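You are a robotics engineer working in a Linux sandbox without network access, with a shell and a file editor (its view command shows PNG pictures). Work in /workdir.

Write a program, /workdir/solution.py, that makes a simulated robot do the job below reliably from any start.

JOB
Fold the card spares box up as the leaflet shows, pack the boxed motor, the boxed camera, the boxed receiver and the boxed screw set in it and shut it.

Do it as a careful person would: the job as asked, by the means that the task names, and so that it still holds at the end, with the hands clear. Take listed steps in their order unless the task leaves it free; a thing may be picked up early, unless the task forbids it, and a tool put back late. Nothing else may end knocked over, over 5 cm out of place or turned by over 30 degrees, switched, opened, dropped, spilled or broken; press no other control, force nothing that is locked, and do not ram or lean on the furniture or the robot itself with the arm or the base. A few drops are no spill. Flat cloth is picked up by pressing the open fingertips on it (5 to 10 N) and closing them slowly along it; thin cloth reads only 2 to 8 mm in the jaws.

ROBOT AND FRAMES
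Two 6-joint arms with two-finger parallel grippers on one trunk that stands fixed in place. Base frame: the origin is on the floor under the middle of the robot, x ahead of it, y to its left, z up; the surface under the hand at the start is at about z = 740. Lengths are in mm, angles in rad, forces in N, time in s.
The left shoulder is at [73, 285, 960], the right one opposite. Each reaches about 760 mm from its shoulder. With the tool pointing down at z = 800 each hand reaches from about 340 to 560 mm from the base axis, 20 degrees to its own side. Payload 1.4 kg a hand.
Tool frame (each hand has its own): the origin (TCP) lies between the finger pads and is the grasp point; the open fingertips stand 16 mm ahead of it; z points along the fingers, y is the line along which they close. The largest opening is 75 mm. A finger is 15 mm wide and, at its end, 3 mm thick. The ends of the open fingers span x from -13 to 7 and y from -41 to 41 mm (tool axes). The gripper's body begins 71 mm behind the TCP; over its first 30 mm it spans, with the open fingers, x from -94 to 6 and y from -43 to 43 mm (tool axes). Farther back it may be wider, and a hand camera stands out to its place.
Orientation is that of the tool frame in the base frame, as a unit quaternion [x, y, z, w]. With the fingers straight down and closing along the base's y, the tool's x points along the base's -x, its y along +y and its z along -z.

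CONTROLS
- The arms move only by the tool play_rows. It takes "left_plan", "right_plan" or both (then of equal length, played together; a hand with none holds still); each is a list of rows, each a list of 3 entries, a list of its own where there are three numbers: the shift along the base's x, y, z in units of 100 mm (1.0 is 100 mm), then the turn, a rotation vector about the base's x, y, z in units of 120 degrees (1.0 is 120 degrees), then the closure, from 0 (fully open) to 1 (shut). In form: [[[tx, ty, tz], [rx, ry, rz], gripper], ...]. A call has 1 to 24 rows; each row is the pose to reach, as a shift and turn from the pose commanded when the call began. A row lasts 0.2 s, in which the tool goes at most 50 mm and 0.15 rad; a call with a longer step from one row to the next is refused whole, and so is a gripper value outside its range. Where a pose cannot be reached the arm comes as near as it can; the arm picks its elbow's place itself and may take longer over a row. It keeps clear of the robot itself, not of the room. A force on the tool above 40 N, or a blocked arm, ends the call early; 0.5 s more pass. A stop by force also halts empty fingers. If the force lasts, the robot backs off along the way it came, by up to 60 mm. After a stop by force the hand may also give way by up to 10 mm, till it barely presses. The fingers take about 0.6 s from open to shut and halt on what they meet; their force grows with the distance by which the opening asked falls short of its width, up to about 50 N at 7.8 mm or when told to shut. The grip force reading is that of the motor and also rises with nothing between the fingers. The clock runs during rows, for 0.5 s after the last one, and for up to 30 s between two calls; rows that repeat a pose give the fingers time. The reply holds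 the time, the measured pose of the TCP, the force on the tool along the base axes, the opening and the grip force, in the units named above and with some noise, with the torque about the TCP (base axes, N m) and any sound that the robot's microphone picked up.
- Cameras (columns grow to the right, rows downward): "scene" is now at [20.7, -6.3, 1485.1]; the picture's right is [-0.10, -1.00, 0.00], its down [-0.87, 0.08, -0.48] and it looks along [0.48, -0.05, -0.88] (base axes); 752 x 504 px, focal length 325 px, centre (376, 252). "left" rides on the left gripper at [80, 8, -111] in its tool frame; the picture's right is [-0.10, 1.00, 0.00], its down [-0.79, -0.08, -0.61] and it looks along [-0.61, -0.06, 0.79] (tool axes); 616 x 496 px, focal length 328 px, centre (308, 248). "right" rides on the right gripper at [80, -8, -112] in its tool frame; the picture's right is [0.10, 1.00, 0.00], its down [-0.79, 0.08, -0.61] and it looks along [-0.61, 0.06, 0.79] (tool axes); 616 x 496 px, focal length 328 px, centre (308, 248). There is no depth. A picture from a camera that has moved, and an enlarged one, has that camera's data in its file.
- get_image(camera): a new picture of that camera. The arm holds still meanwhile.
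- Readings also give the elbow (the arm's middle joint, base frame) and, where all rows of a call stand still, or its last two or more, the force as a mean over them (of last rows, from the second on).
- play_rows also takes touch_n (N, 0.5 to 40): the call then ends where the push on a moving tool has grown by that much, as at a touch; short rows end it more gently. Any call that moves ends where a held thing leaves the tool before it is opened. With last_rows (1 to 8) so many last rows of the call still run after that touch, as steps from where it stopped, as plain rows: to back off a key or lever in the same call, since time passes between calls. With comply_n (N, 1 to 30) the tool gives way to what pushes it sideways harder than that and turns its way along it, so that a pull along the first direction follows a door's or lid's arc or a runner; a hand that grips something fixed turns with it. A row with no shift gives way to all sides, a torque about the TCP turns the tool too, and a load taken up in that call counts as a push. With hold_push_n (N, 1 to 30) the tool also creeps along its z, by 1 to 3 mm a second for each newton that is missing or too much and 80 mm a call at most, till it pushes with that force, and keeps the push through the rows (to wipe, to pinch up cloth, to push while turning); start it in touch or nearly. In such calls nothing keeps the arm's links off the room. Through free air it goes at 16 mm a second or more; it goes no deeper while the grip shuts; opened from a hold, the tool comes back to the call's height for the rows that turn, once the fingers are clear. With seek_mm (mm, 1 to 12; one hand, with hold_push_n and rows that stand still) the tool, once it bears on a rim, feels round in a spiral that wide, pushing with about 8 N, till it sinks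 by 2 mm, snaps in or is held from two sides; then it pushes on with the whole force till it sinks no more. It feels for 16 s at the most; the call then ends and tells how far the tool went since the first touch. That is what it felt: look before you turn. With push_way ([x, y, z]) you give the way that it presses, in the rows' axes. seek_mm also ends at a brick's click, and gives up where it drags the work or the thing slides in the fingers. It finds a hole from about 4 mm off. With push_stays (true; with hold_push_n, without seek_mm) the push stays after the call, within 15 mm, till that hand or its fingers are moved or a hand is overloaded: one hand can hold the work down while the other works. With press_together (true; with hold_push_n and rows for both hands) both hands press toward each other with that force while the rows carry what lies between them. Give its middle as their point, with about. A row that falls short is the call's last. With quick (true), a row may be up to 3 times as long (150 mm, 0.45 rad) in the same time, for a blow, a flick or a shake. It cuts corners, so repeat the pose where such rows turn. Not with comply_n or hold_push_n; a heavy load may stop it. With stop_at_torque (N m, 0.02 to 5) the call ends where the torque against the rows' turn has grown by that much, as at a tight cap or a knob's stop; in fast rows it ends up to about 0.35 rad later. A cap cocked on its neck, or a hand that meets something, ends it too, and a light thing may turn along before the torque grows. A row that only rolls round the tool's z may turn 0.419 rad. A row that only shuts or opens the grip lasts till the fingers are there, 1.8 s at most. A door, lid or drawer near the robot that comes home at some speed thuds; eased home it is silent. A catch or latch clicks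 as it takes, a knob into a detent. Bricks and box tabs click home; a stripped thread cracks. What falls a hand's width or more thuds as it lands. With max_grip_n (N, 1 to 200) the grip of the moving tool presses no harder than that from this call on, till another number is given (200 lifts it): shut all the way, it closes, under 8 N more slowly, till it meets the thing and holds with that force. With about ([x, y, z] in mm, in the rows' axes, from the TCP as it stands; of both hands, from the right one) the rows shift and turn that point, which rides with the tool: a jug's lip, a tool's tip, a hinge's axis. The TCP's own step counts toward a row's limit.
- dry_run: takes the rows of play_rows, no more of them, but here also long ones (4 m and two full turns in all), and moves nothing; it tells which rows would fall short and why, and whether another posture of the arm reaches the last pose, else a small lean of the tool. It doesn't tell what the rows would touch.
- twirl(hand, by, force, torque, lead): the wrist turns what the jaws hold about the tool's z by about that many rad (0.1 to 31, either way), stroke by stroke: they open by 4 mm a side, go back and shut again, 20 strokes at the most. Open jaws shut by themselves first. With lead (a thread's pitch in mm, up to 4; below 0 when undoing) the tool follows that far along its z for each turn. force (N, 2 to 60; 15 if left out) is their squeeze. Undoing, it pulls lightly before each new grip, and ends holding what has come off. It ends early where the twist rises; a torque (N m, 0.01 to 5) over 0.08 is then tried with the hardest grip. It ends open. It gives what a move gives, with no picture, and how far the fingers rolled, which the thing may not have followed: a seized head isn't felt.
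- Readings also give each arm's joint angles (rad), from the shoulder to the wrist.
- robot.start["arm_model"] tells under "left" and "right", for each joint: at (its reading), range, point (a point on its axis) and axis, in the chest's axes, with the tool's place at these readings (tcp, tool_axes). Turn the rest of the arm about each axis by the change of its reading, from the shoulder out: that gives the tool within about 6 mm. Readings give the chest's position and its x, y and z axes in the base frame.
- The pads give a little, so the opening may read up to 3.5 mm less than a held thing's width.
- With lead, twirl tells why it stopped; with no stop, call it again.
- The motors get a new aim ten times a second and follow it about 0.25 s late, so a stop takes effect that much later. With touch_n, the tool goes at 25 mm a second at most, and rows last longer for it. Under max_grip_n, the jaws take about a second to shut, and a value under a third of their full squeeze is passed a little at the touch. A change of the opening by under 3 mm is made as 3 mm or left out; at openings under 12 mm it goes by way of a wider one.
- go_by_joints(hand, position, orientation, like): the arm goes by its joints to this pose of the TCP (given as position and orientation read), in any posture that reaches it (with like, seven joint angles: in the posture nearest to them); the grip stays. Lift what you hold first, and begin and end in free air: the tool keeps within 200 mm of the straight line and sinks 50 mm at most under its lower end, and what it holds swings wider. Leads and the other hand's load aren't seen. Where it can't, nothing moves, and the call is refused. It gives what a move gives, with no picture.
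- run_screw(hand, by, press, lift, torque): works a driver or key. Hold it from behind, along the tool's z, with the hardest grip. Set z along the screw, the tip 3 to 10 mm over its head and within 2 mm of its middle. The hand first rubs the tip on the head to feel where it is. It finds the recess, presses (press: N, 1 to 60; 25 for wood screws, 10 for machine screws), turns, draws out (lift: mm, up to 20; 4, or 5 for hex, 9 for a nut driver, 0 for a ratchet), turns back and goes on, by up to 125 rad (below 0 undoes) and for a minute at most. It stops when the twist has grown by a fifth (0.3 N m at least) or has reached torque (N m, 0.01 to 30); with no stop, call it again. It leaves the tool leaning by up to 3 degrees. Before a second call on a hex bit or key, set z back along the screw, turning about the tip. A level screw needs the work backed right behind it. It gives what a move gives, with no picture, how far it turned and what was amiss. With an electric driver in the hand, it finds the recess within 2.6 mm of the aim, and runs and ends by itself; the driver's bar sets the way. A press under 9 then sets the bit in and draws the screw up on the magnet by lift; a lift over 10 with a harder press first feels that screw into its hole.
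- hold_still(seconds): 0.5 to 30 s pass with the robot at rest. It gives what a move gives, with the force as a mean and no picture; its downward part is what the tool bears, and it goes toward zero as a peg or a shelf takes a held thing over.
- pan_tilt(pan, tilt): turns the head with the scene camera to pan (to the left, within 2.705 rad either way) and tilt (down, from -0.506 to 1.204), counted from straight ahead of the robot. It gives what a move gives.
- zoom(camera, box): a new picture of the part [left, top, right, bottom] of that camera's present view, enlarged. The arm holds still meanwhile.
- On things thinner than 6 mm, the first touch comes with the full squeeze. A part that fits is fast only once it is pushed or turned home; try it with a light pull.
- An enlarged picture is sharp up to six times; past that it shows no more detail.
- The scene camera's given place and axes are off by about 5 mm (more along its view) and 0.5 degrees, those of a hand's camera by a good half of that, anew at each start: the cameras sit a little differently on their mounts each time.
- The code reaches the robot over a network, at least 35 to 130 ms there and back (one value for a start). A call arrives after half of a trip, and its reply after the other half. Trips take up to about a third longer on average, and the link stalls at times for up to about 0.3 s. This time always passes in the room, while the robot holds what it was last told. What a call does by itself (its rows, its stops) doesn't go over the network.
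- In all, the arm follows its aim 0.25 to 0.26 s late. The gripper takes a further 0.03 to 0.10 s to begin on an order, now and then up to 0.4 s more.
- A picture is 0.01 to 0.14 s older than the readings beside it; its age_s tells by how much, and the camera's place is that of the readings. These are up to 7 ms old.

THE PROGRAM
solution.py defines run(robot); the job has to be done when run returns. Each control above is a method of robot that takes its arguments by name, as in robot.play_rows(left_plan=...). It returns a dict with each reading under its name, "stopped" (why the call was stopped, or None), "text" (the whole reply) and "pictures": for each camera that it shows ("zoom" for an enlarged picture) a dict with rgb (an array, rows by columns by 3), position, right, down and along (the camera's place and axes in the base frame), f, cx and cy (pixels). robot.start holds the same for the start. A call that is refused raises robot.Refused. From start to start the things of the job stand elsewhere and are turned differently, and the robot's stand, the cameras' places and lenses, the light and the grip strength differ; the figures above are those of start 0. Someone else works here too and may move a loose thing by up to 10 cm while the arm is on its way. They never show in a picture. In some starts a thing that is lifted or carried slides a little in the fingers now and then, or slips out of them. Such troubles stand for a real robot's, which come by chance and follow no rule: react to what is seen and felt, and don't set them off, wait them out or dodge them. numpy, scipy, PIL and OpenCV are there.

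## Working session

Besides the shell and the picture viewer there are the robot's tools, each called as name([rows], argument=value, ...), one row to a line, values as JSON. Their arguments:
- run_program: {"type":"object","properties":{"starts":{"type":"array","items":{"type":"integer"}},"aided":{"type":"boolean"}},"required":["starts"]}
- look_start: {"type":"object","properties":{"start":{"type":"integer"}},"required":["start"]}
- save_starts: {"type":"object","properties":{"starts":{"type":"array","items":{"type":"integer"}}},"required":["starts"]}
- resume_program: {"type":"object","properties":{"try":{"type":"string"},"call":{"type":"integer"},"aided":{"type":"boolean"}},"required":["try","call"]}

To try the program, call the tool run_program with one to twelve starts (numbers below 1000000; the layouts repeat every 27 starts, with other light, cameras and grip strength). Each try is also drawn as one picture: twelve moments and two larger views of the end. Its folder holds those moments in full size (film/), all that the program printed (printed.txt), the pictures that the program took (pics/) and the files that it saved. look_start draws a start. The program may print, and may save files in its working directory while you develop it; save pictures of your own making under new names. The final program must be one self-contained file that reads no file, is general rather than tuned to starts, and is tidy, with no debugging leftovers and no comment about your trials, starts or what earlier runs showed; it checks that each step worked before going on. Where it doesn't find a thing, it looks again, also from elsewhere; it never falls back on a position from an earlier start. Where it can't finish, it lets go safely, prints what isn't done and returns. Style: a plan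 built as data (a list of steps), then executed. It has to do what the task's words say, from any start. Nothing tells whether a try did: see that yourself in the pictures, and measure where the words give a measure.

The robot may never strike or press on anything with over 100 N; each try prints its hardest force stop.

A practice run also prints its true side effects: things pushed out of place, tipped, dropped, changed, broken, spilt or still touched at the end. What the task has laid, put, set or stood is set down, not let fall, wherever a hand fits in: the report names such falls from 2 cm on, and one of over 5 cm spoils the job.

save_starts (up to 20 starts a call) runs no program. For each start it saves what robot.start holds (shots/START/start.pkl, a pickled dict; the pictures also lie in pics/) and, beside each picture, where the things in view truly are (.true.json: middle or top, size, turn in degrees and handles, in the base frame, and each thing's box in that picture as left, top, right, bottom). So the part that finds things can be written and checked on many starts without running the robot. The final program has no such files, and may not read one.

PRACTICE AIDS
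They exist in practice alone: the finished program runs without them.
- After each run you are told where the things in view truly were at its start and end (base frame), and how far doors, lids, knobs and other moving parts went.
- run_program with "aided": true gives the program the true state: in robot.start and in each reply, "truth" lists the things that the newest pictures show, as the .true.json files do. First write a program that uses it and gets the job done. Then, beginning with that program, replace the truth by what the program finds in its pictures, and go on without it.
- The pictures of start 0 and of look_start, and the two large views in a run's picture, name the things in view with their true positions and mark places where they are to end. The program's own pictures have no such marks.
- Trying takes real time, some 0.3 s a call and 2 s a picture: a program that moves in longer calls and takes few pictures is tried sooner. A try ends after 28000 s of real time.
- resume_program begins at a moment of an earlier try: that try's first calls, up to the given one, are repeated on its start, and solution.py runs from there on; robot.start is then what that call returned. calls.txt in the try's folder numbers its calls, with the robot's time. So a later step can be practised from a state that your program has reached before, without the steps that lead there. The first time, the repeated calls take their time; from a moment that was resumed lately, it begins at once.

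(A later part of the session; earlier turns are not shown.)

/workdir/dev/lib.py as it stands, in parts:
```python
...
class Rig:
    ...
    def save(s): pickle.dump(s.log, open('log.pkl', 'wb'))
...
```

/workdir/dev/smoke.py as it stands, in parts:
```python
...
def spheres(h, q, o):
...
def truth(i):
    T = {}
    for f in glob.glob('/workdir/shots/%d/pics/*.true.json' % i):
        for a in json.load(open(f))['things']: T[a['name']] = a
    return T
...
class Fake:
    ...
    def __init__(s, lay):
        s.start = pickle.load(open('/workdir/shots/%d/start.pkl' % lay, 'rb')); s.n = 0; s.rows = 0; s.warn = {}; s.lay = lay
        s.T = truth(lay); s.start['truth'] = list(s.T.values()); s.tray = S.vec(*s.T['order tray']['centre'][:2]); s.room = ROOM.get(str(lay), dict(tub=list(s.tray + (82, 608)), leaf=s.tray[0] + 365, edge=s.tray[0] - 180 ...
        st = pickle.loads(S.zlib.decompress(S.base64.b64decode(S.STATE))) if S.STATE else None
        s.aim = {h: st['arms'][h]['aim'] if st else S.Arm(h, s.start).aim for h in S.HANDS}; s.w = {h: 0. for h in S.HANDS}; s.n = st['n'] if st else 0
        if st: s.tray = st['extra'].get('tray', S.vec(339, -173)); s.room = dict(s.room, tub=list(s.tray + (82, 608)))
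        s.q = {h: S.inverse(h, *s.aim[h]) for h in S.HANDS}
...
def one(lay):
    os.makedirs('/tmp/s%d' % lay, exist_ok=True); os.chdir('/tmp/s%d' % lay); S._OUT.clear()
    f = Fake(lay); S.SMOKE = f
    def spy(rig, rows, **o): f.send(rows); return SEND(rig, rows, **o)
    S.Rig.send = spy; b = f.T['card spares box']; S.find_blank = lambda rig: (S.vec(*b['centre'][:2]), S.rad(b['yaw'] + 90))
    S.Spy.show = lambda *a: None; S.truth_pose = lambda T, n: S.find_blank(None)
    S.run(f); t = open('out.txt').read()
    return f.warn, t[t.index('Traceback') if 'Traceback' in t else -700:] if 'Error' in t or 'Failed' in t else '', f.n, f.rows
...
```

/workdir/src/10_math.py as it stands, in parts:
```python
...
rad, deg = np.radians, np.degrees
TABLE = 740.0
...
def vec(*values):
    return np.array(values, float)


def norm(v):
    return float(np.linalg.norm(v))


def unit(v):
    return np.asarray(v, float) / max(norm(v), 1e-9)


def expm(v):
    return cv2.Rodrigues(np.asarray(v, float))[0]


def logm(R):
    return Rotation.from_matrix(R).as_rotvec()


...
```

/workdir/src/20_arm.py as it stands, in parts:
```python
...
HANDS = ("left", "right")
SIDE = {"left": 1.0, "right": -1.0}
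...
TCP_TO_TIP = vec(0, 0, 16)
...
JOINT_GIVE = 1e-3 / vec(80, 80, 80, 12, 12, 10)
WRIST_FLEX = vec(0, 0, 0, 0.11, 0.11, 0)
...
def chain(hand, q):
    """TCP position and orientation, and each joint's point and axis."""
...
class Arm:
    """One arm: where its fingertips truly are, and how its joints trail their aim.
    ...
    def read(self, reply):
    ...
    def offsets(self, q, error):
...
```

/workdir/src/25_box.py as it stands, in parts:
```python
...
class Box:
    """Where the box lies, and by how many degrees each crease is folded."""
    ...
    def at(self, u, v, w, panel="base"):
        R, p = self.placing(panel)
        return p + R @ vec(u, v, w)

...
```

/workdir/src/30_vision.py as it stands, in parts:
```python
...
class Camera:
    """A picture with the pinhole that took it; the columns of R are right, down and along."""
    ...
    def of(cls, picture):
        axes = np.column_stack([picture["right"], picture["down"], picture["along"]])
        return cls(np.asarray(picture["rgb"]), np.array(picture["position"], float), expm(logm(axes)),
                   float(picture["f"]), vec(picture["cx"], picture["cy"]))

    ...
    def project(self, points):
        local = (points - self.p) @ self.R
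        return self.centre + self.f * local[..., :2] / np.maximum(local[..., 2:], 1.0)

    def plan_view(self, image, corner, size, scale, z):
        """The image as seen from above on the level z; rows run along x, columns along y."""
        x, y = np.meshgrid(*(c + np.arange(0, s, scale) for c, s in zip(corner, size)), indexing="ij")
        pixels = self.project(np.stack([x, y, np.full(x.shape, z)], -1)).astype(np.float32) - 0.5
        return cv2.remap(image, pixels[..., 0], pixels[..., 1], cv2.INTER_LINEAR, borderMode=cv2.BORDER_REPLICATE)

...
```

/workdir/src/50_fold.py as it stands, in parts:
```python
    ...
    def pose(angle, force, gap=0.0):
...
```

View /workdir/pics/m.png

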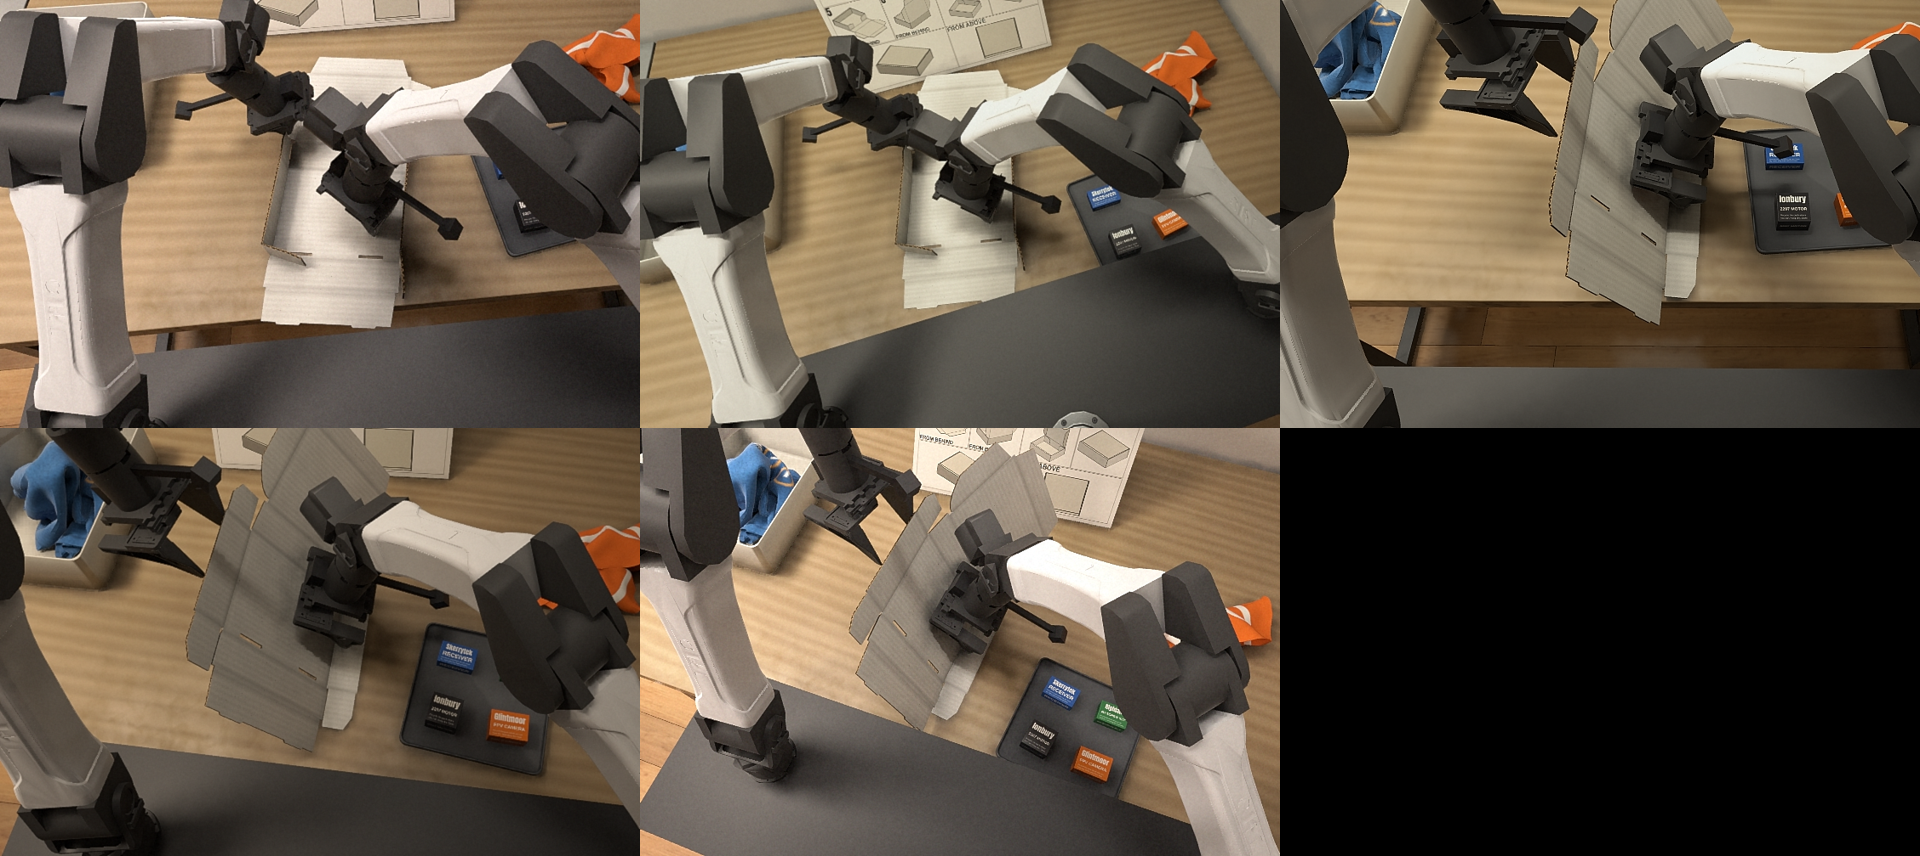

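```bash
cd /workdir; cat > dev/ds.py <<'E'
"""datasets: pictures with logged camera, truth and joints"""
import pickle, glob, json, os
from PIL import Image
exec(open('/workdir/dev/off.py').read())
def load(run):
    d = run if os.path.isdir(run) else [p for p in ('/workdir/keep/054/' + run, '/workdir/keep/' + run, '/workdir/runs/' + run) if os.path.isdir(p)][0]
    L = pickle.load(open(d + '/log.pkl', 'rb')); fs = [f for f in sorted(glob.glob(d + '/pics/*.png'), key=lambda f: int(os.path.basename(f).split('_')[0])) if '/000_' not in f]
    fs = fs[-len(L['cams']):]
    for c, f in zip(L['cams'], fs): c['file'] = f
    return L
def cam(c): return Camera(np.asarray(Image.open(c['file']).convert('RGB')), c['p'], c['R'], c['f'], c['centre'])
def arm_of(c, h):
    a = Arm.__new__(Arm); a.hand = h; a.base = vec(60, 300 * SIDE[h], 900); a.error = c['error'][h]; a.q = a.strained = c['q'][h]; return a
def true_spheres(c, h):
    a = arm_of(c, h); s = spheres(h, a.q + a.offsets(a.q, a.error), c['width'][h]); s[:, :3] = a.base + (s[:, :3] - a.base) @ expm(a.error[6:9]).T + a.error[9:12]; return s
def sheet(ims, cols, w, name='m'):
    h = int(w * min(i.shape[0] / i.shape[1] for i in ims)); W = Image.new('RGB', (w * cols, h * ((len(ims) + cols - 1) // cols)))
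    for k, i in enumerate(ims):
        s = min(w / i.shape[1], h / i.shape[0]); W.paste(Image.fromarray(np.ascontiguousarray(i)).resize((int(i.shape[1] * s), int(i.shape[0] * s)), Image.LANCZOS), (k % cols * w, k // cols * h))
    W.save('/workdir/pics/%s.png' % name)
E
cat > /tmp/t.py <<'E'
exec(open('/workdir/dev/ds.py').read())
ims=[]
for run,i in (('054_start0',-1),('054_start2',-1),('054_start23',-5),('054_start23',21)):
    c=load(run)['cams'][i]; C=cam(c); im=C.rgb.copy(); B={}
    for h in HANDS:
        B[h]=s=true_spheres(c,h); px=C.project(s[:,:3]); z=(s[:,:3]-C.p)@C.R[:,2]
        for p,r,zz in zip(px,s[:,3],z): cv2.circle(im,tuple(np.round(p).astype(int).tolist()),max(1,int(r*C.f/zz)),(0,255,0) if h=='left' else (255,60,60),1)
    a,b=B['left'],B['right']; D=np.linalg.norm(a[:,None,:3]-b[None,:,:3],axis=2)-a[:,None,3]-b[None,:,3]; print(D.min(),np.unravel_index(D.argmin(),D.shape),len(a))
    ims.append(im)
sheet(ims,2,940)
E
python3 /tmp/t.py
```

```text
67.84487131143128 (np.int64(67), np.int64(122)) 131
71.14206668927669 (np.int64(2), np.int64(122)) 131
61.47152078771596 (np.int64(118), np.int64(115)) 131
387.3133607917498 (np.int64(118), np.int64(129)) 131
```

View /workdir/pics/m.png

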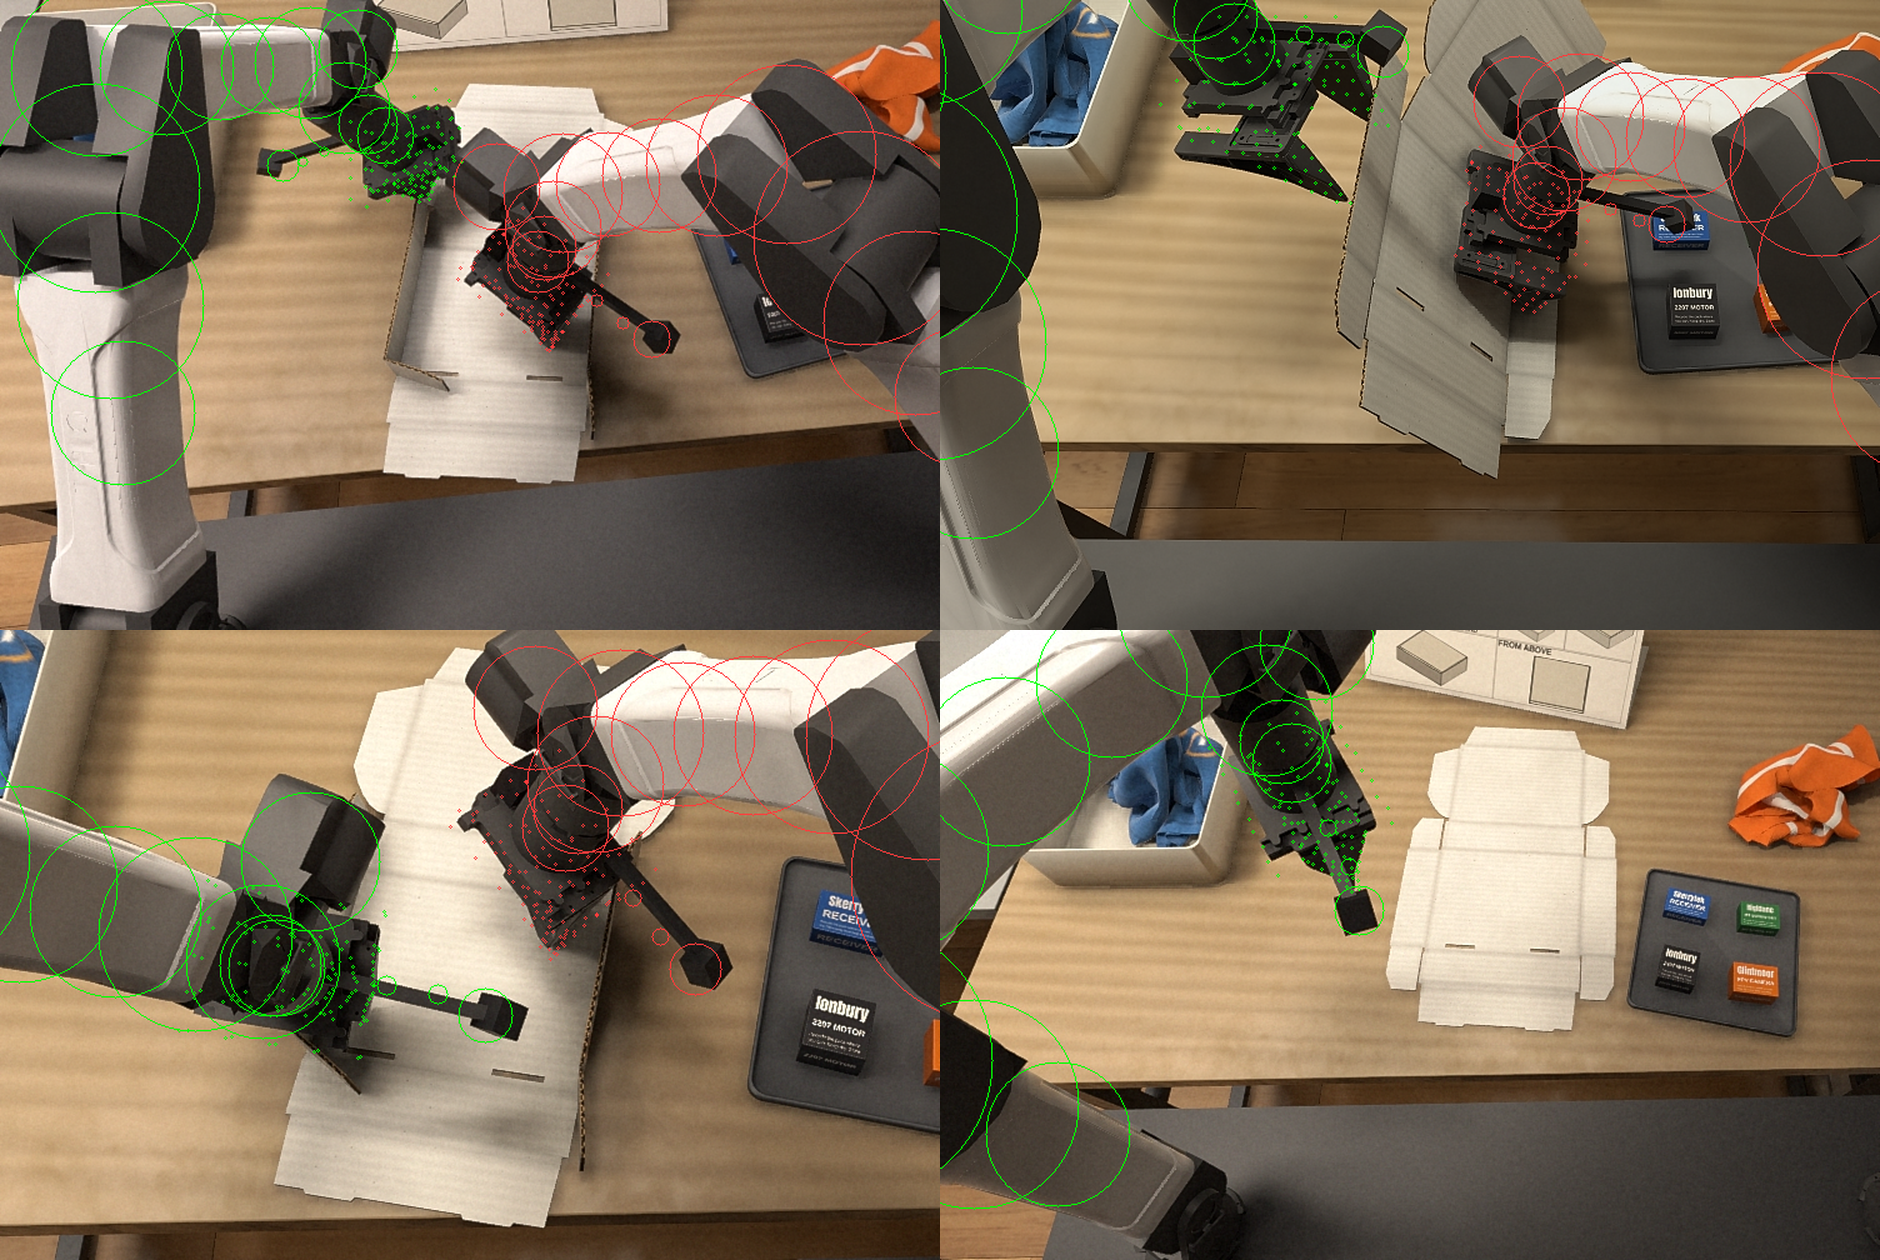

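```bash
cd /workdir; cat > /tmp/t.py <<'E'
exec(open('/workdir/dev/ds.py').read())
for st in (0,20,23,2,10,21):
    L=load('054_start%d'%st); n=L['states']['slid']['n']
    r=[r for r in L['log'] if r['n']==n+6][0]; q=np.radians(np.delete(r['right_joint angles'],2))
    p,R,pts,ax=chain('right',q); lev=np.cross(ax,p+R@TCP_TO_TIP-pts)
    d=JOINT_GIVE*(1+WRIST_FLEX)*(lev@(-24*Z)); pa,Ra=chain('right',q+d)[:2]
    print(st,'q',deg(q),'defl',deg(d),'torque',lev@(-24*Z)/1000,'tcp lag',norm(pa-p),deg(norm(logm(Ra@R.T))),r['right_force'], 'err',deg(L['states']['slid']['arms']['right']['error'][3:6]))
E
python3 /tmp/t.py; grep -h "blocked" runs/*/out.txt | cut -c1-150 | sort | uniq -c | head -20; cat runs/054_start2/printed.txt | head -20; sed -n 85,92p runs/054_start2/calls.txt
```

```text
0 q [ 0.6  0.7  1.8  0.3  1.2 -0.8] defl [  0.    0.   -0.    6.1 -23.2   6. ] torque [ 0.   0.  -0.   1.1 -4.4  1.1] tcp lag 75.89273845127211 26.10740034612304 [2.3, 0.7, 25.8] err [3.1 0.3 1.6]
20 q [ 0.7  0.7  1.8  0.3  1.3 -0.6] defl [  0.    0.   -0.    6.1 -23.2   6. ] torque [ 0.   0.  -0.   1.1 -4.4  1.1] tcp lag 75.88951482885798 26.10652804899527 [0.5, 1.7, 26.6] err [ 2.1 -1.1 -4.3]
23 q [ 0.6  0.8  1.7  0.4  1.2 -0.7] defl [  0.    0.   -0.    6.1 -23.2   6. ] torque [ 0.   0.  -0.   1.1 -4.4  1.1] tcp lag 75.892578839663 26.10882106331158 [0.0, 0.3, 26.6] err [-0.2  4.  -0.3]
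2 q [ 0.7  1.   1.2  0.7  1.3 -0.8] defl [  0.    0.   -0.    6.1 -23.2   6. ] torque [ 0.   0.1 -0.1  1.2 -4.4  1.1] tcp lag 75.90373457074891 26.10829042754536 [-2.4, -1.7, 26.7] err [-1.9 -3.1 -0.3]
10 q [ 0.9  1.1  1.2  0.6  1.4 -0.6] defl [  0.    0.   -0.    6.1 -23.2   6. ] torque [ 0.   0.1 -0.1  1.1 -4.4  1.1] tcp lag 75.89861165591276 26.104114288628338 [-1.0, -1.2, 28.2] err [-2.3 -1.5  1.8]
21 q [ 0.9  1.1  1.   0.7  1.3 -0.7] defl [  0.    0.   -0.1   6.1 -23.2   6. ] torque [ 0.   0.1 -0.1  1.1 -4.4  1.1] tcp lag 75.89864433799968 26.09487941802273 [2.0, 4.1, 27.2] err [ 0.4 -1.2  0.1]
      1   # 256 stopped in row 7 (right hand): the arm was blocked; the commanded pose is now the measured one
      1   # 265 stopped in row 13 (right hand): the arm was blocked; the commanded pose is now the measured one
      1   # 446 stopped in row 1 (left hand): the arm was blocked (hand on something outside); the commanded pose is now the measured one
      1   # 46 stops so far: 1 | stopped in row 5 (right hand): the arm was blocked (hand on something outside); the commanded pose is now the measured one
      1   # 492 stopped in row 11 (left hand): the arm was blocked (hand on something outside); the commanded pose is now the measured one
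      1   # 495 stopped in row 4 (left hand): the arm was blocked (hand on something outside); the commanded pose is now the measured one
      1   # 497 stopped in row 24 (left hand): the arm was blocked (hand on something outside); the commanded pose is now the measured one
      1   # 499 stopped in row 24 (left hand): the arm was blocked (hand on something outside); the commanded pose is now the measured one
      1   # 501 stopped in row 24 (left hand): the arm was blocked (hand on something outside); the commanded pose is now the measured one
      1   # 503 stopped in row 24 (left hand): the arm was blocked (hand on something outside); the commanded pose is now the measured one
      1   # 505 stopped in row 24 (left hand): the arm was blocked (hand on something outside); the commanded pose is now the measured one
      1   # 507 stopped in row 24 (left hand): the arm was blocked (hand on something outside); the commanded pose is now the measured one
      1   # 81 stopped in row 20 (right hand): the arm was blocked (hand on something outside); the commanded pose is now the measured one
      1   # 89 stopped in row 22 (right hand): the arm was blocked (hand on something outside); the commanded pose is now the measured one
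      1   # 93 the left forearm leant on something, up to 5 N | stopped in row 22 (right hand): the arm was blocked (hand on something outside); the commanded
      1 <run_path>.Stopped: stopped in row 20 (right hand): the arm was blocked (hand on something outside); the commanded pose is now the measured one
      2 <run_path>.Stopped: stopped in row 22 (right hand): the arm was blocked (hand on something outside); the commanded pose is now the measured one
EXC
85 168.6 s play_rows
86 174.0 s play_rows
87 179.6 s play_rows
88 180.7 s play_rows
89 185.8 s play_rows
90 185.9 s zoom
91 188.7 s pan_tilt
```

```bash
cd /workdir; sed -i "s/q=np.radians(np.delete(r\['right_joint angles'\],2))/q=np.delete(r['right_joint angles'],2)/" /tmp/t.py; python3 /tmp/t.py; for f in $(grep -l "blocked" runs/*/out.txt); do echo $f; grep -B2 -m1 blocked $f | cut -c1-250; done 2>/dev/null | head -24
```

```text
0 q [ 35.5  41.6 102.3  17.4  71.4 -45.8] defl [0.  7.2 4.2 6.8 3.4 0.1] torque [ 0.  10.1  5.9  1.3  0.6  0. ] tcp lag 110.33811968538305 18.607696573505596 [2.3, 0.7, 25.8] err [3.1 0.3 1.6]
20 q [ 40.7  41.8 102.3  16.3  74.8 -34.9] defl [ 0.   7.2  4.2  6.6  2.8 -0.1] torque [ 0.  10.1  5.9  1.3  0.5 -0. ] tcp lag 109.06225299451692 18.268086721615095 [0.5, 1.7, 26.6] err [ 2.1 -1.1 -4.3]
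23 q [ 35.5  45.   96.7  21.2  69.6 -41. ] defl [ 0.   7.4  4.2  5.5  4.4 -0.4] torque [ 0.  10.3  5.8  1.   0.8 -0.1] tcp lag 107.14661606652672 17.497609714438635 [0.0, 0.3, 26.6] err [-0.2  4.  -0.3]
2 q [ 39.4  58.5  70.   38.6  74.3 -46.6] defl [ 0.   8.3  4.4  3.6  2.3 -0.1] torque [ 0.  11.6  6.2  0.7  0.4 -0. ] tcp lag 113.14481368616175 16.40083814857977 [-2.4, -1.7, 26.7] err [-1.9 -3.1 -0.3]
10 q [ 49.1  60.6  67.   36.3  78.1 -35.7] defl [0.  8.6 4.6 4.7 1.5 0. ] torque [ 0.  11.9  6.4  0.9  0.3  0. ] tcp lag 122.1405867266502 17.93261263337892 [-1.0, -1.2, 28.2] err [-2.3 -1.5  1.8]
21 q [ 48.9  64.4  57.4  38.9  74.  -38.3] defl [0.  9.1 5.  6.6 2.9 0. ] torque [ 0.  12.7  7.   1.3  0.5  0. ] tcp lag 139.18468461316303 20.96783863514237 [2.0, 4.1, 27.2] err [ 0.4 -1.2  0.1]
runs/021_start1/out.txt
44 under | box 364,94,748 -83 4  B=1 F=1 L=2 R=4 L [  1.6 138.    7.6] [-2.9 -0.3  1.7] z15.0
  # 46 stops so far: 1 | stopped in row 5 (right hand): the arm was blocked (hand on something outside); the commanded pose is now the measured one
runs/035_start1/out.txt
260 sq | box 383,114,743 -102 1  B=2 F=90 in=110 lbe=63 lfe=90 L=88 rbe=79 rfe=90 R=88 top=71 | L [-78.4  32.9  12.9] l1,14 o9 F[ 3  1 -2] R [ -71.  -107.    45.4] l-2,-38 o0 F[ 2  2 -2]
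262 open | box 378,115,742 -101 0  B=2 F=88 in=94 lbe=63 lfe=89 L=88 rbe=79 rfe=89 R=88 top=66 | L [-77.3  32.1  14.5] l0,14 o24 F[2 0 0] R [ -71.  -107.2   45.4] l-2,-38 o0 F[ 1  3 -1]
  # 265 stopped in row 13 (right hand): the arm was blocked; the commanded pose is now the measured one
runs/036_start1/out.txt
247 eased | box 383,113,741 -102 0  F=90.0 in=109.2 L=88.8 top=71.0 | L [-75.6  34.7  11.9] l0,6 o8.7 g36 F[-4 -1  0] R [ 41.5 -49.7   1.3] l-2,-28 o74.6 g0 F[ 0 -1 24]
255 p12 | box 385,113,742 -102 0  B=1.1 F=90.0 in=109.7 L=88.8 top=70.5 | L [-73.2  34.8  12.8] l-0,12 o8.7 g36 F[-1  0 -1] R [-72.6 -72.   52.7] l-0,-47 o0.0 g45 F[-1 -2 15]
  # 256 stopped in row 7 (right hand): the arm was blocked; the commanded pose is now the measured one
runs/040_start1/out.txt
MARK packed call 436
[ 2. 18.] [('boxed motor', [321.0, 194.0, 758.0], -83.0), ('boxed screw set', [392.0, -236.0, 755.0], -87.0), ('boxed camera', [332.0, 35.0, 754.0], -92.0), ('boxed receiver', [376.0, 205.0, 753.0], -83.0)]
  # 446 stopped in row 1 (left hand): the arm was blocked (hand on something outside); the commanded pose is now the measured one
runs/044_start1/out.txt
488 thumb | box 386,99,741 -92 0  llw=87.6 lid=64.0 lf=56.7 rlw=87.6 | L [ 16.4  48.1 159.5] l-23,39 o0.0 g40 F[-5  6 17] R [-81.2 -22.5  88.3] l-24,-39 o0.0 g46 F[-1  1  2]
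491 alone | box 436,55,741 -92 0  llw=86.5 lid=63.6 lf=56.7 | L [ 66.3   5.7 160.7] l3,35 o0.0 g41 F[-4  5 20] R [-81.4 -23.1  87.6] l-24,-39 o0.0 g45 F[ 0 -1  2]
  # 492 stopped in row 11 (left hand): the arm was blocked (hand on something outside); the commanded pose is now the measured one
runs/054_start10/out.txt
MARK slid call 82
  # 92 the left forearm leant on something, up to 12 N
  # 93 the left forearm leant on something, up to 5 N | stopped in row 22 (right hand): the arm was blocked (hand on something outside); the commanded pose is now the measured one
runs/054_start2/out.txt
```

```bash
cd /workdir; cat > /tmp/t.py <<'E'
exec(open('/workdir/dev/ds.py').read())
ims=[]
for st in (10,21,0):
    L=load('054_start%d'%st); cs=[c for c in L['cams'] if c['tag']=='tub']
    for c in cs[:3]:
        C=cam(c); ims.append(cv2.copyMakeBorder(C.rgb,0,504-C.rgb.shape[0],0,752-C.rgb.shape[1],cv2.BORDER_CONSTANT))
    print(st,[np.round(c['p']) for c in cs])
sheet(ims,3,640)
E
python3 /tmp/t.py
```

```text
10 [array([ 201.,  373., 1112.]), array([ 237.,  125., 1112.]), array([  11.,   15., 1474.])]
21 [array([ 204.,  371., 1108.]), array([ 239.,  126., 1108.]), array([  24.,   11., 1477.])]
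0 [array([ 203.,  373., 1109.]), array([ 236.,  124., 1109.]), array([  20.,    3., 1484.])]
```

View /workdir/pics/m.png

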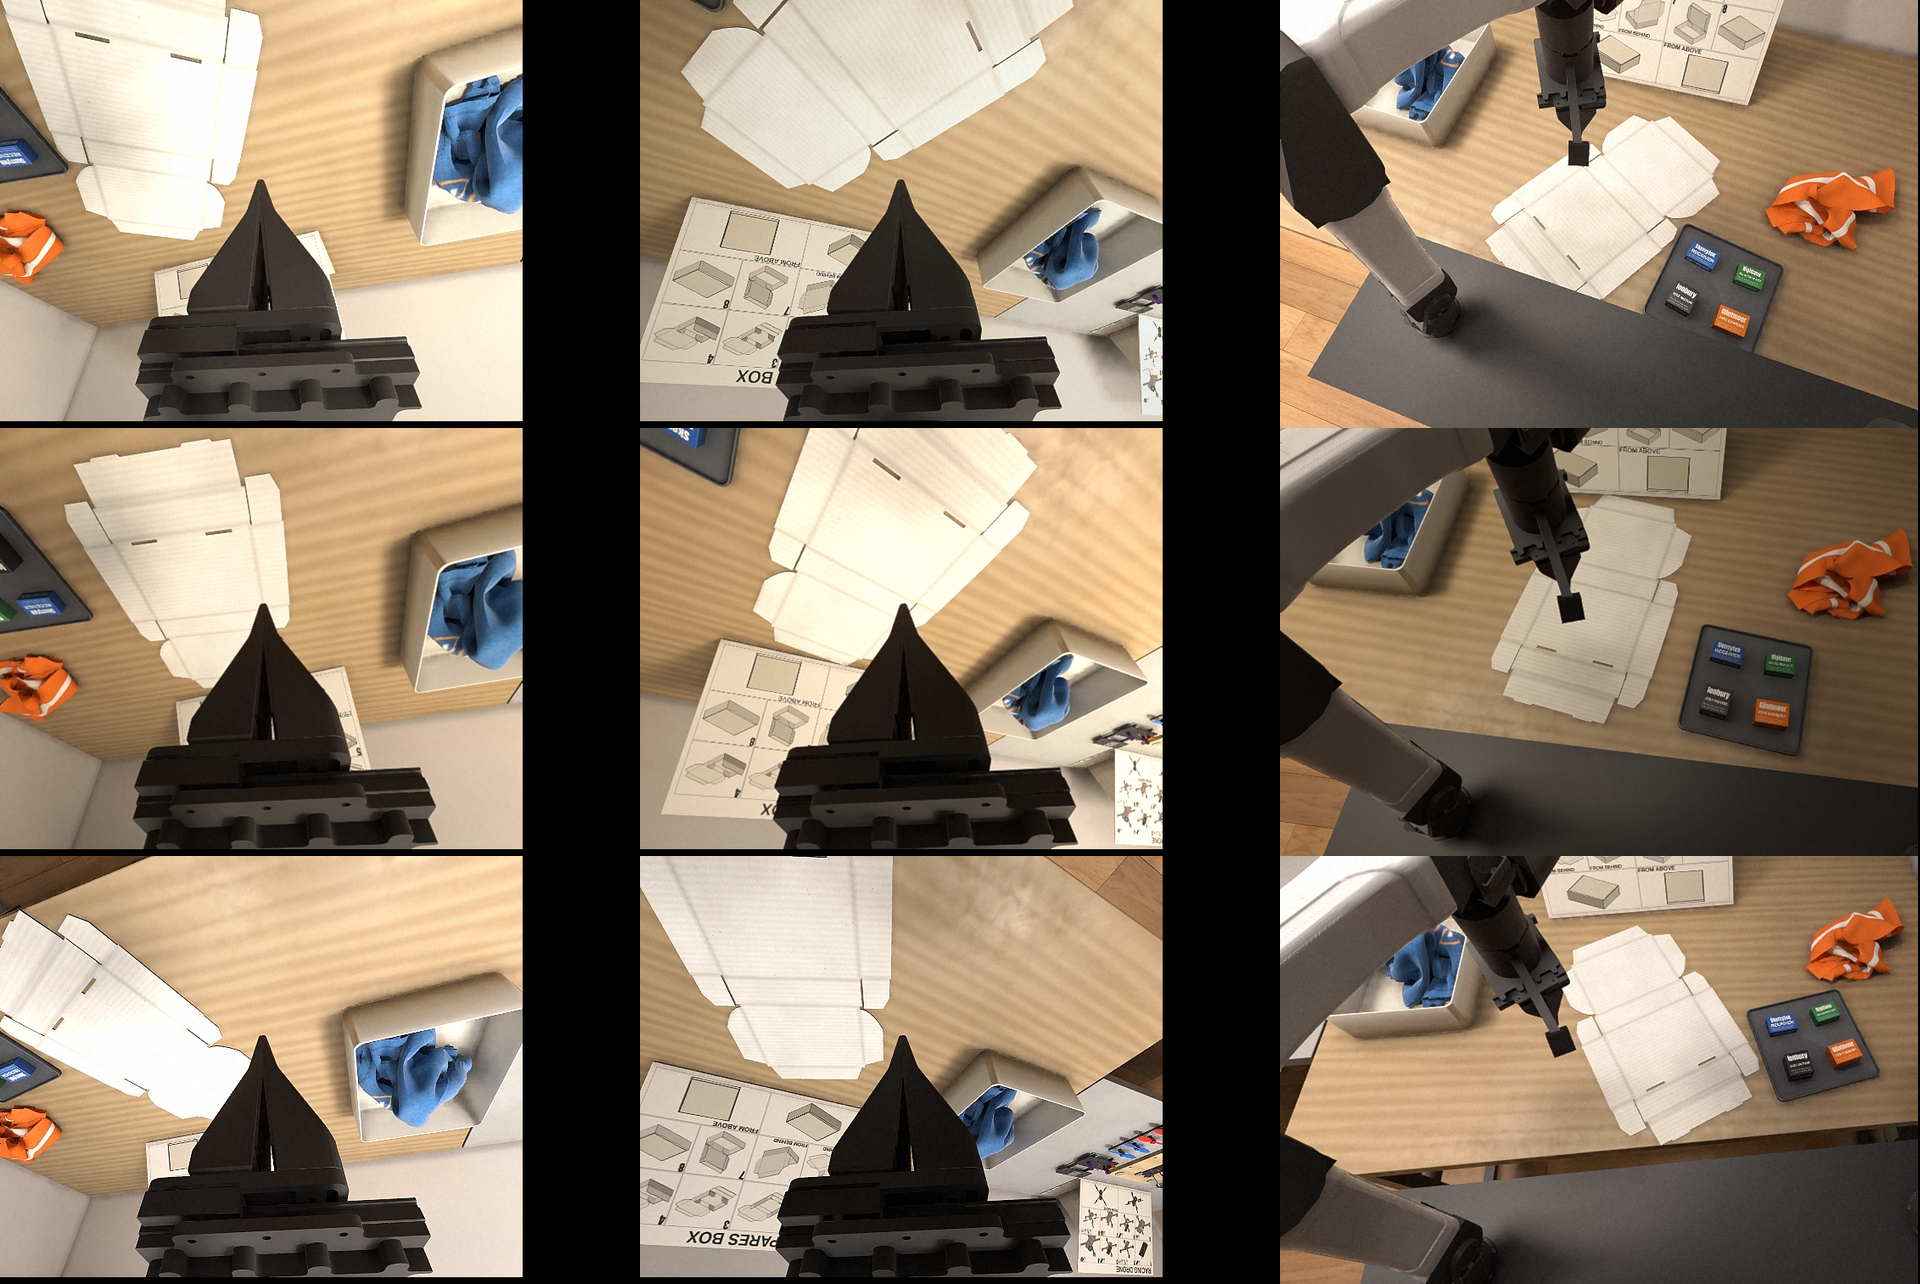

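```bash
cd /workdir; cat > /tmp/t.py <<'E'
exec(open('/workdir/dev/ds.py').read())
P={10:[[(442,92),(453,201),(141,123)],[(421,244),(382,294)]],21:[[(437,139),(428,223),(118,145)],[(415,262),(375,310)]],0:[[(355,180),(361,220),(173,154)]]}
def tri(cs,px):
    A=np.zeros((3,3));b=np.zeros(3);ds=[]
    for c,p in zip(cs,px):
        d=unit(c['R']@np.r_[(np.array(p)/.851-c['centre'])/c['f'],1]); M=np.eye(3)-np.outer(d,d); A+=M;b+=M@c['p'];ds.append((M,c['p']))
    x=np.linalg.solve(A,b); return x,[round(norm(M@(x-p)),1) for M,p in ds]
for st in P:
    L=load('054_start%d'%st); cs=[c for c in L['cams'] if c['tag']=='tub']; e=L['states']['cal']['extra']
    for px in P[st]:
        x,r=tri(cs,px); print(st,x,r,'rel tray',x[:2]-e['tray'])
# plan views of the start pictures at the table level for all layouts
ims=[]
for i in range(27):
    s=pickle.load(open('shots/%d/start.pkl'%i,'rb')); C=Camera.of(s['pictures']['scene'])
    T={}
    for f in glob.glob('shots/%d/pics/*.true.json'%i):
        for a in json.load(open(f))['things']: T[a['name']]=a
    t=T['order tray']['centre']; b=T['card spares box']
    v=C.plan_view(C.rgb,(t[0]-250,t[1]-150),(750,950),3.,TABLE)[::-1,::-1].copy()
    for x in range(0,750,100): cv2.line(v,(0,249-(x+50)//3),(6,249-(x+50)//3),(255,0,0))
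    cv2.drawMarker(v,(316-(608+150)//3,249-(82+250)//3),(255,0,0)); cv2.putText(v,'%d %d,%d'%(i,t[0],t[1]),(4,14),0,.45,(0,255,0))
    ims.append(v)
sheet(ims,6,316)
E
python3 /tmp/t.py
```

```text
10 [386.3 526.3 817.5] [5.3, 5.1, 9.4] rel tray [113.8 624.4]
10 [538.1 479.8 906.7] [3.2, 3.2] rel tray [265.5 578. ]
21 [438.3 515.9 829.8] [3.1, 3.2, 6.0] rel tray [112.8 604.5]
21 [550.5 464.7 927.7] [6.6, 6.6] rel tray [224.9 553.3]
0 [485.  420.8 817.7] [2.5, 3.2, 5.2] rel tray [ 90.3 649.6]
```

View /workdir/pics/m.png

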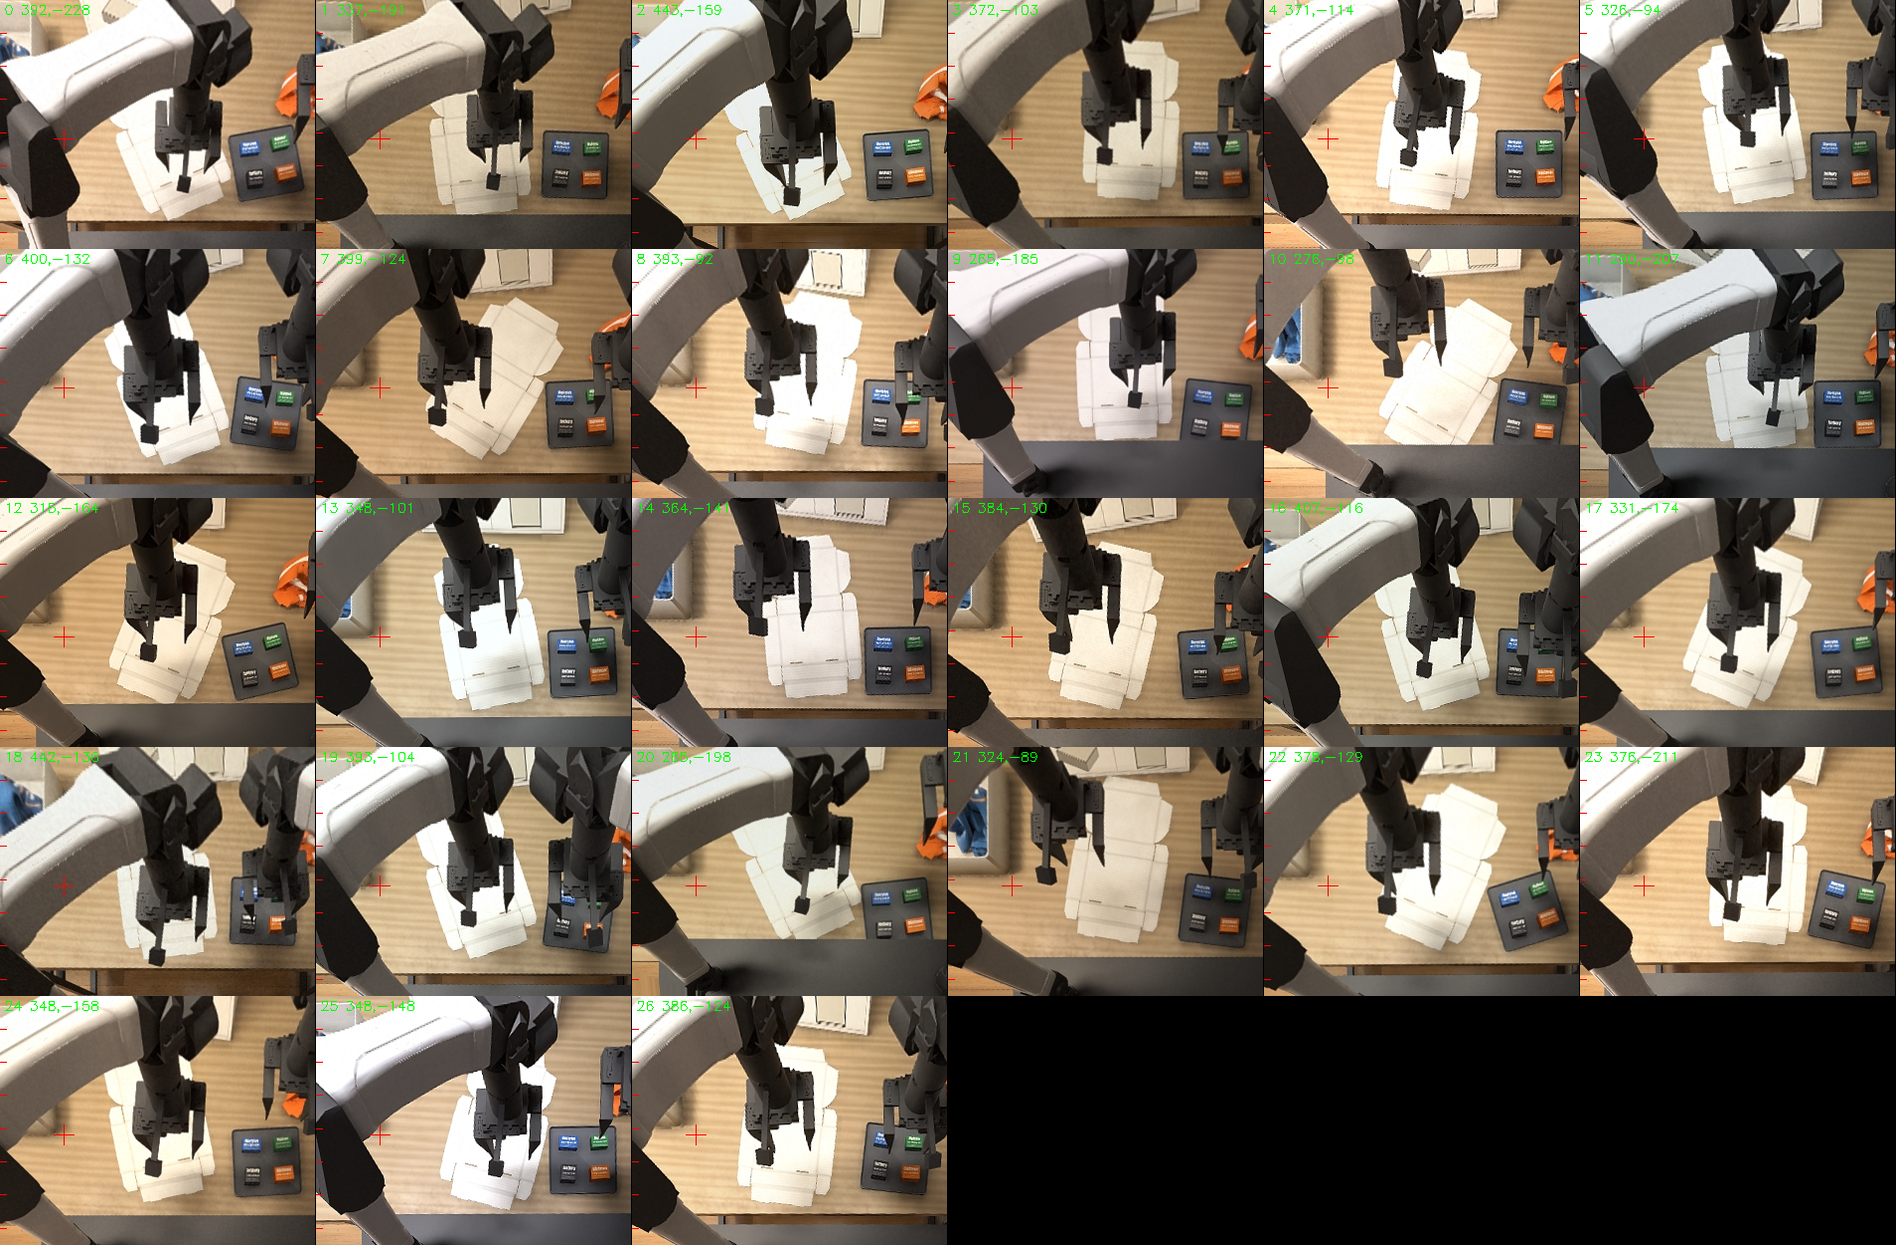

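```bash
cd /workdir
cat > /tmp/t.py <<'E'
exec(open('/workdir/dev/ds.py').read())
for st in (0,2,10,23):
    L=load('054_start%d'%st); S=L['states']['slid']; c=[c for c in L['cams'] if c['tag']=='slid'][0]
    print('start',st,'expected',c['expected'][0],deg(c['expected'][1]),'truth',c['T']['card spares box']['centre'],c['T']['card spares box']['yaw']+90,'off',S['extra']['off'])
    for r in L['log']:
        if c['n']-6<=r['n']<c['n']-1 and 'left_force' in r:
            o=[]
            for h in HANDS:
                a=arm_of(c,h); q=np.delete(r[h+'_joint angles'],2); o+=[a.pose(q)[0],np.array(r[h+'_force'])]
            print('  ',r['n'],*o)
    b=Box(c['expected'][0],c['expected'][1]); print('   goal',b.at(40,112,3),b.at(40,-112,3))
    t=c['T']['card spares box']; b=Box(vec(*t['centre'][:2])+S['extra']['off'],rad(t['yaw']+90)+S['extra']['turn']); print('   card',b.at(40,112,3),b.at(40,-112,3))
E
python3 /tmp/t.py
```

```text
start 0 expected [400.  95.] -16.08146979076955 truth [400.0, 78.0, 742.0] 0.0 off [ 5. -1.]
   56 [419.2 166.3 860.7] [-3.3  1.5 -0.2] [503.9 -36.4 857.6] [-4.2 -3.3 -1.1]
   57 [419.  166.3 765.6] [0.4 1.  1.5] [504.6 -35.2 764.8] [-0.2 -0.2  0.6]
   58 [416.3 167.1 742.3] [ 0.1  0.4 10.2] [500.7 -36.4 743.4] [ 1.2 -0.1 10.4]
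   59 [460.9 191.7 743.5] [-7.2  1.1 10.4] [420.5 -18.4 744.4] [ 6.7 -0.7  7.6]
   60 [474.7 184.3 770.1] [ 0.3  0.8 -2.1] [415.1 -26.8 768.5] [-0.2 -0.7 -1.3]
   goal [469.5 191.6 743. ] [407.4 -23.6 743. ]
   card [445.9 188.7 743. ] [444.1 -35.3 743. ]
start 2 expected [400.  154.7] -8.146420020683971 truth [432.0, 145.0, 742.0] 10.0 off [-3. -1.]
   56 [468.4 273.1 863.8] [-4.5  0.4 -1.2] [557.7  74.4 861.1] [-6.7 -5.5 -1.6]
   57 [465.1 272.4 765.1] [0.7 0.1 1.1] [554.   73.3 765.4] [-1.6 -1.7  1.3]
   58 [460.7 272.  742.1] [0.8 0.8 8.2] [550.7  73.  744.6] [-0.3 -0.2 11.4]
   59 [452.2 252.6 743.3] [3.3 2.7 8. ] [435.9  45.4 746.4] [7.  2.3 7. ]
   60 [463.  260.8 772. ] [-0.1  0.2 -0.9] [433.2  38.5 771. ] [-0.7 -0.8 -2.3]
   goal [455.5 259.9 743. ] [423.7  38.1 743. ]
   card [448.6 261.3 743. ] [488.1  40.8 743. ]
start 10 expected [365.  222.8] 0.8029209430151553 truth [359.0, 217.0, 742.0] -12.0 off [-4.  0.]
   60 [421.2 248.5 863. ] [-3.6  1.4 -0.8] [306.4  63.1 861.7] [-3.  -4.5 -0.9]
   61 [420.7 247.6 766.3] [0.2 0.7 2.7] [305.5  61.  764.9] [0.4 0.8 1.7]
   62 [417.1 247.7 743.1] [0.7 0.8 9. ] [305.2  60.1 744.2] [ 0.1 -2.3 11.6]
   63 [410.1 341.6 744.7] [ 3.2 -2.9  6.5] [396.7 113.7 747.1] [-6.7 -6.2  8.4]
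   64 [410.1 335.4 771.8] [-0.5  0.9 -2.1] [401.6 123.3 768.1] [-1.9 -0.2 -1.7]
   goal [403.4 335.4 743. ] [406.6 111.4 743. ]
   card [417.2 318.4 743. ] [371.1  99.2 743. ]
start 23 expected [400.  118.8] -13.060835787042732 truth [410.0, 96.0, 742.0] -8.0 off [8. 1.]
   56 [515.1 158.4 863.4] [-5.2  1.4 -1.1] [495.5 -60.  860.1] [-6.  -3.1 -1.3]
   57 [515.6 158.4 767.5] [0.8 0.3 1.9] [496.1 -58.6 768.1] [ 1.  -0.6  1.9]
   58 [512.2 159.6 742.9] [0.5 0.4 9.5] [491.8 -61.6 743. ] [ 0.7 -0.5 10.5]
   59 [471.7 217.3 744. ] [ 4.9 -4.2  7. ] [421.4   4.9 743.8] [ 6.7 -0.6  9. ]
   60 [469.3 214.5 770.8] [-0.4 -0.6 -1.3] [421.5  -1.5 769.1] [-0.2 -0.3 -1.8]
   goal [464.3 218.8 743. ] [413.7   0.6 743. ]
   card [474.3 201.7 743. ] [440.8 -19.7 743. ]
```

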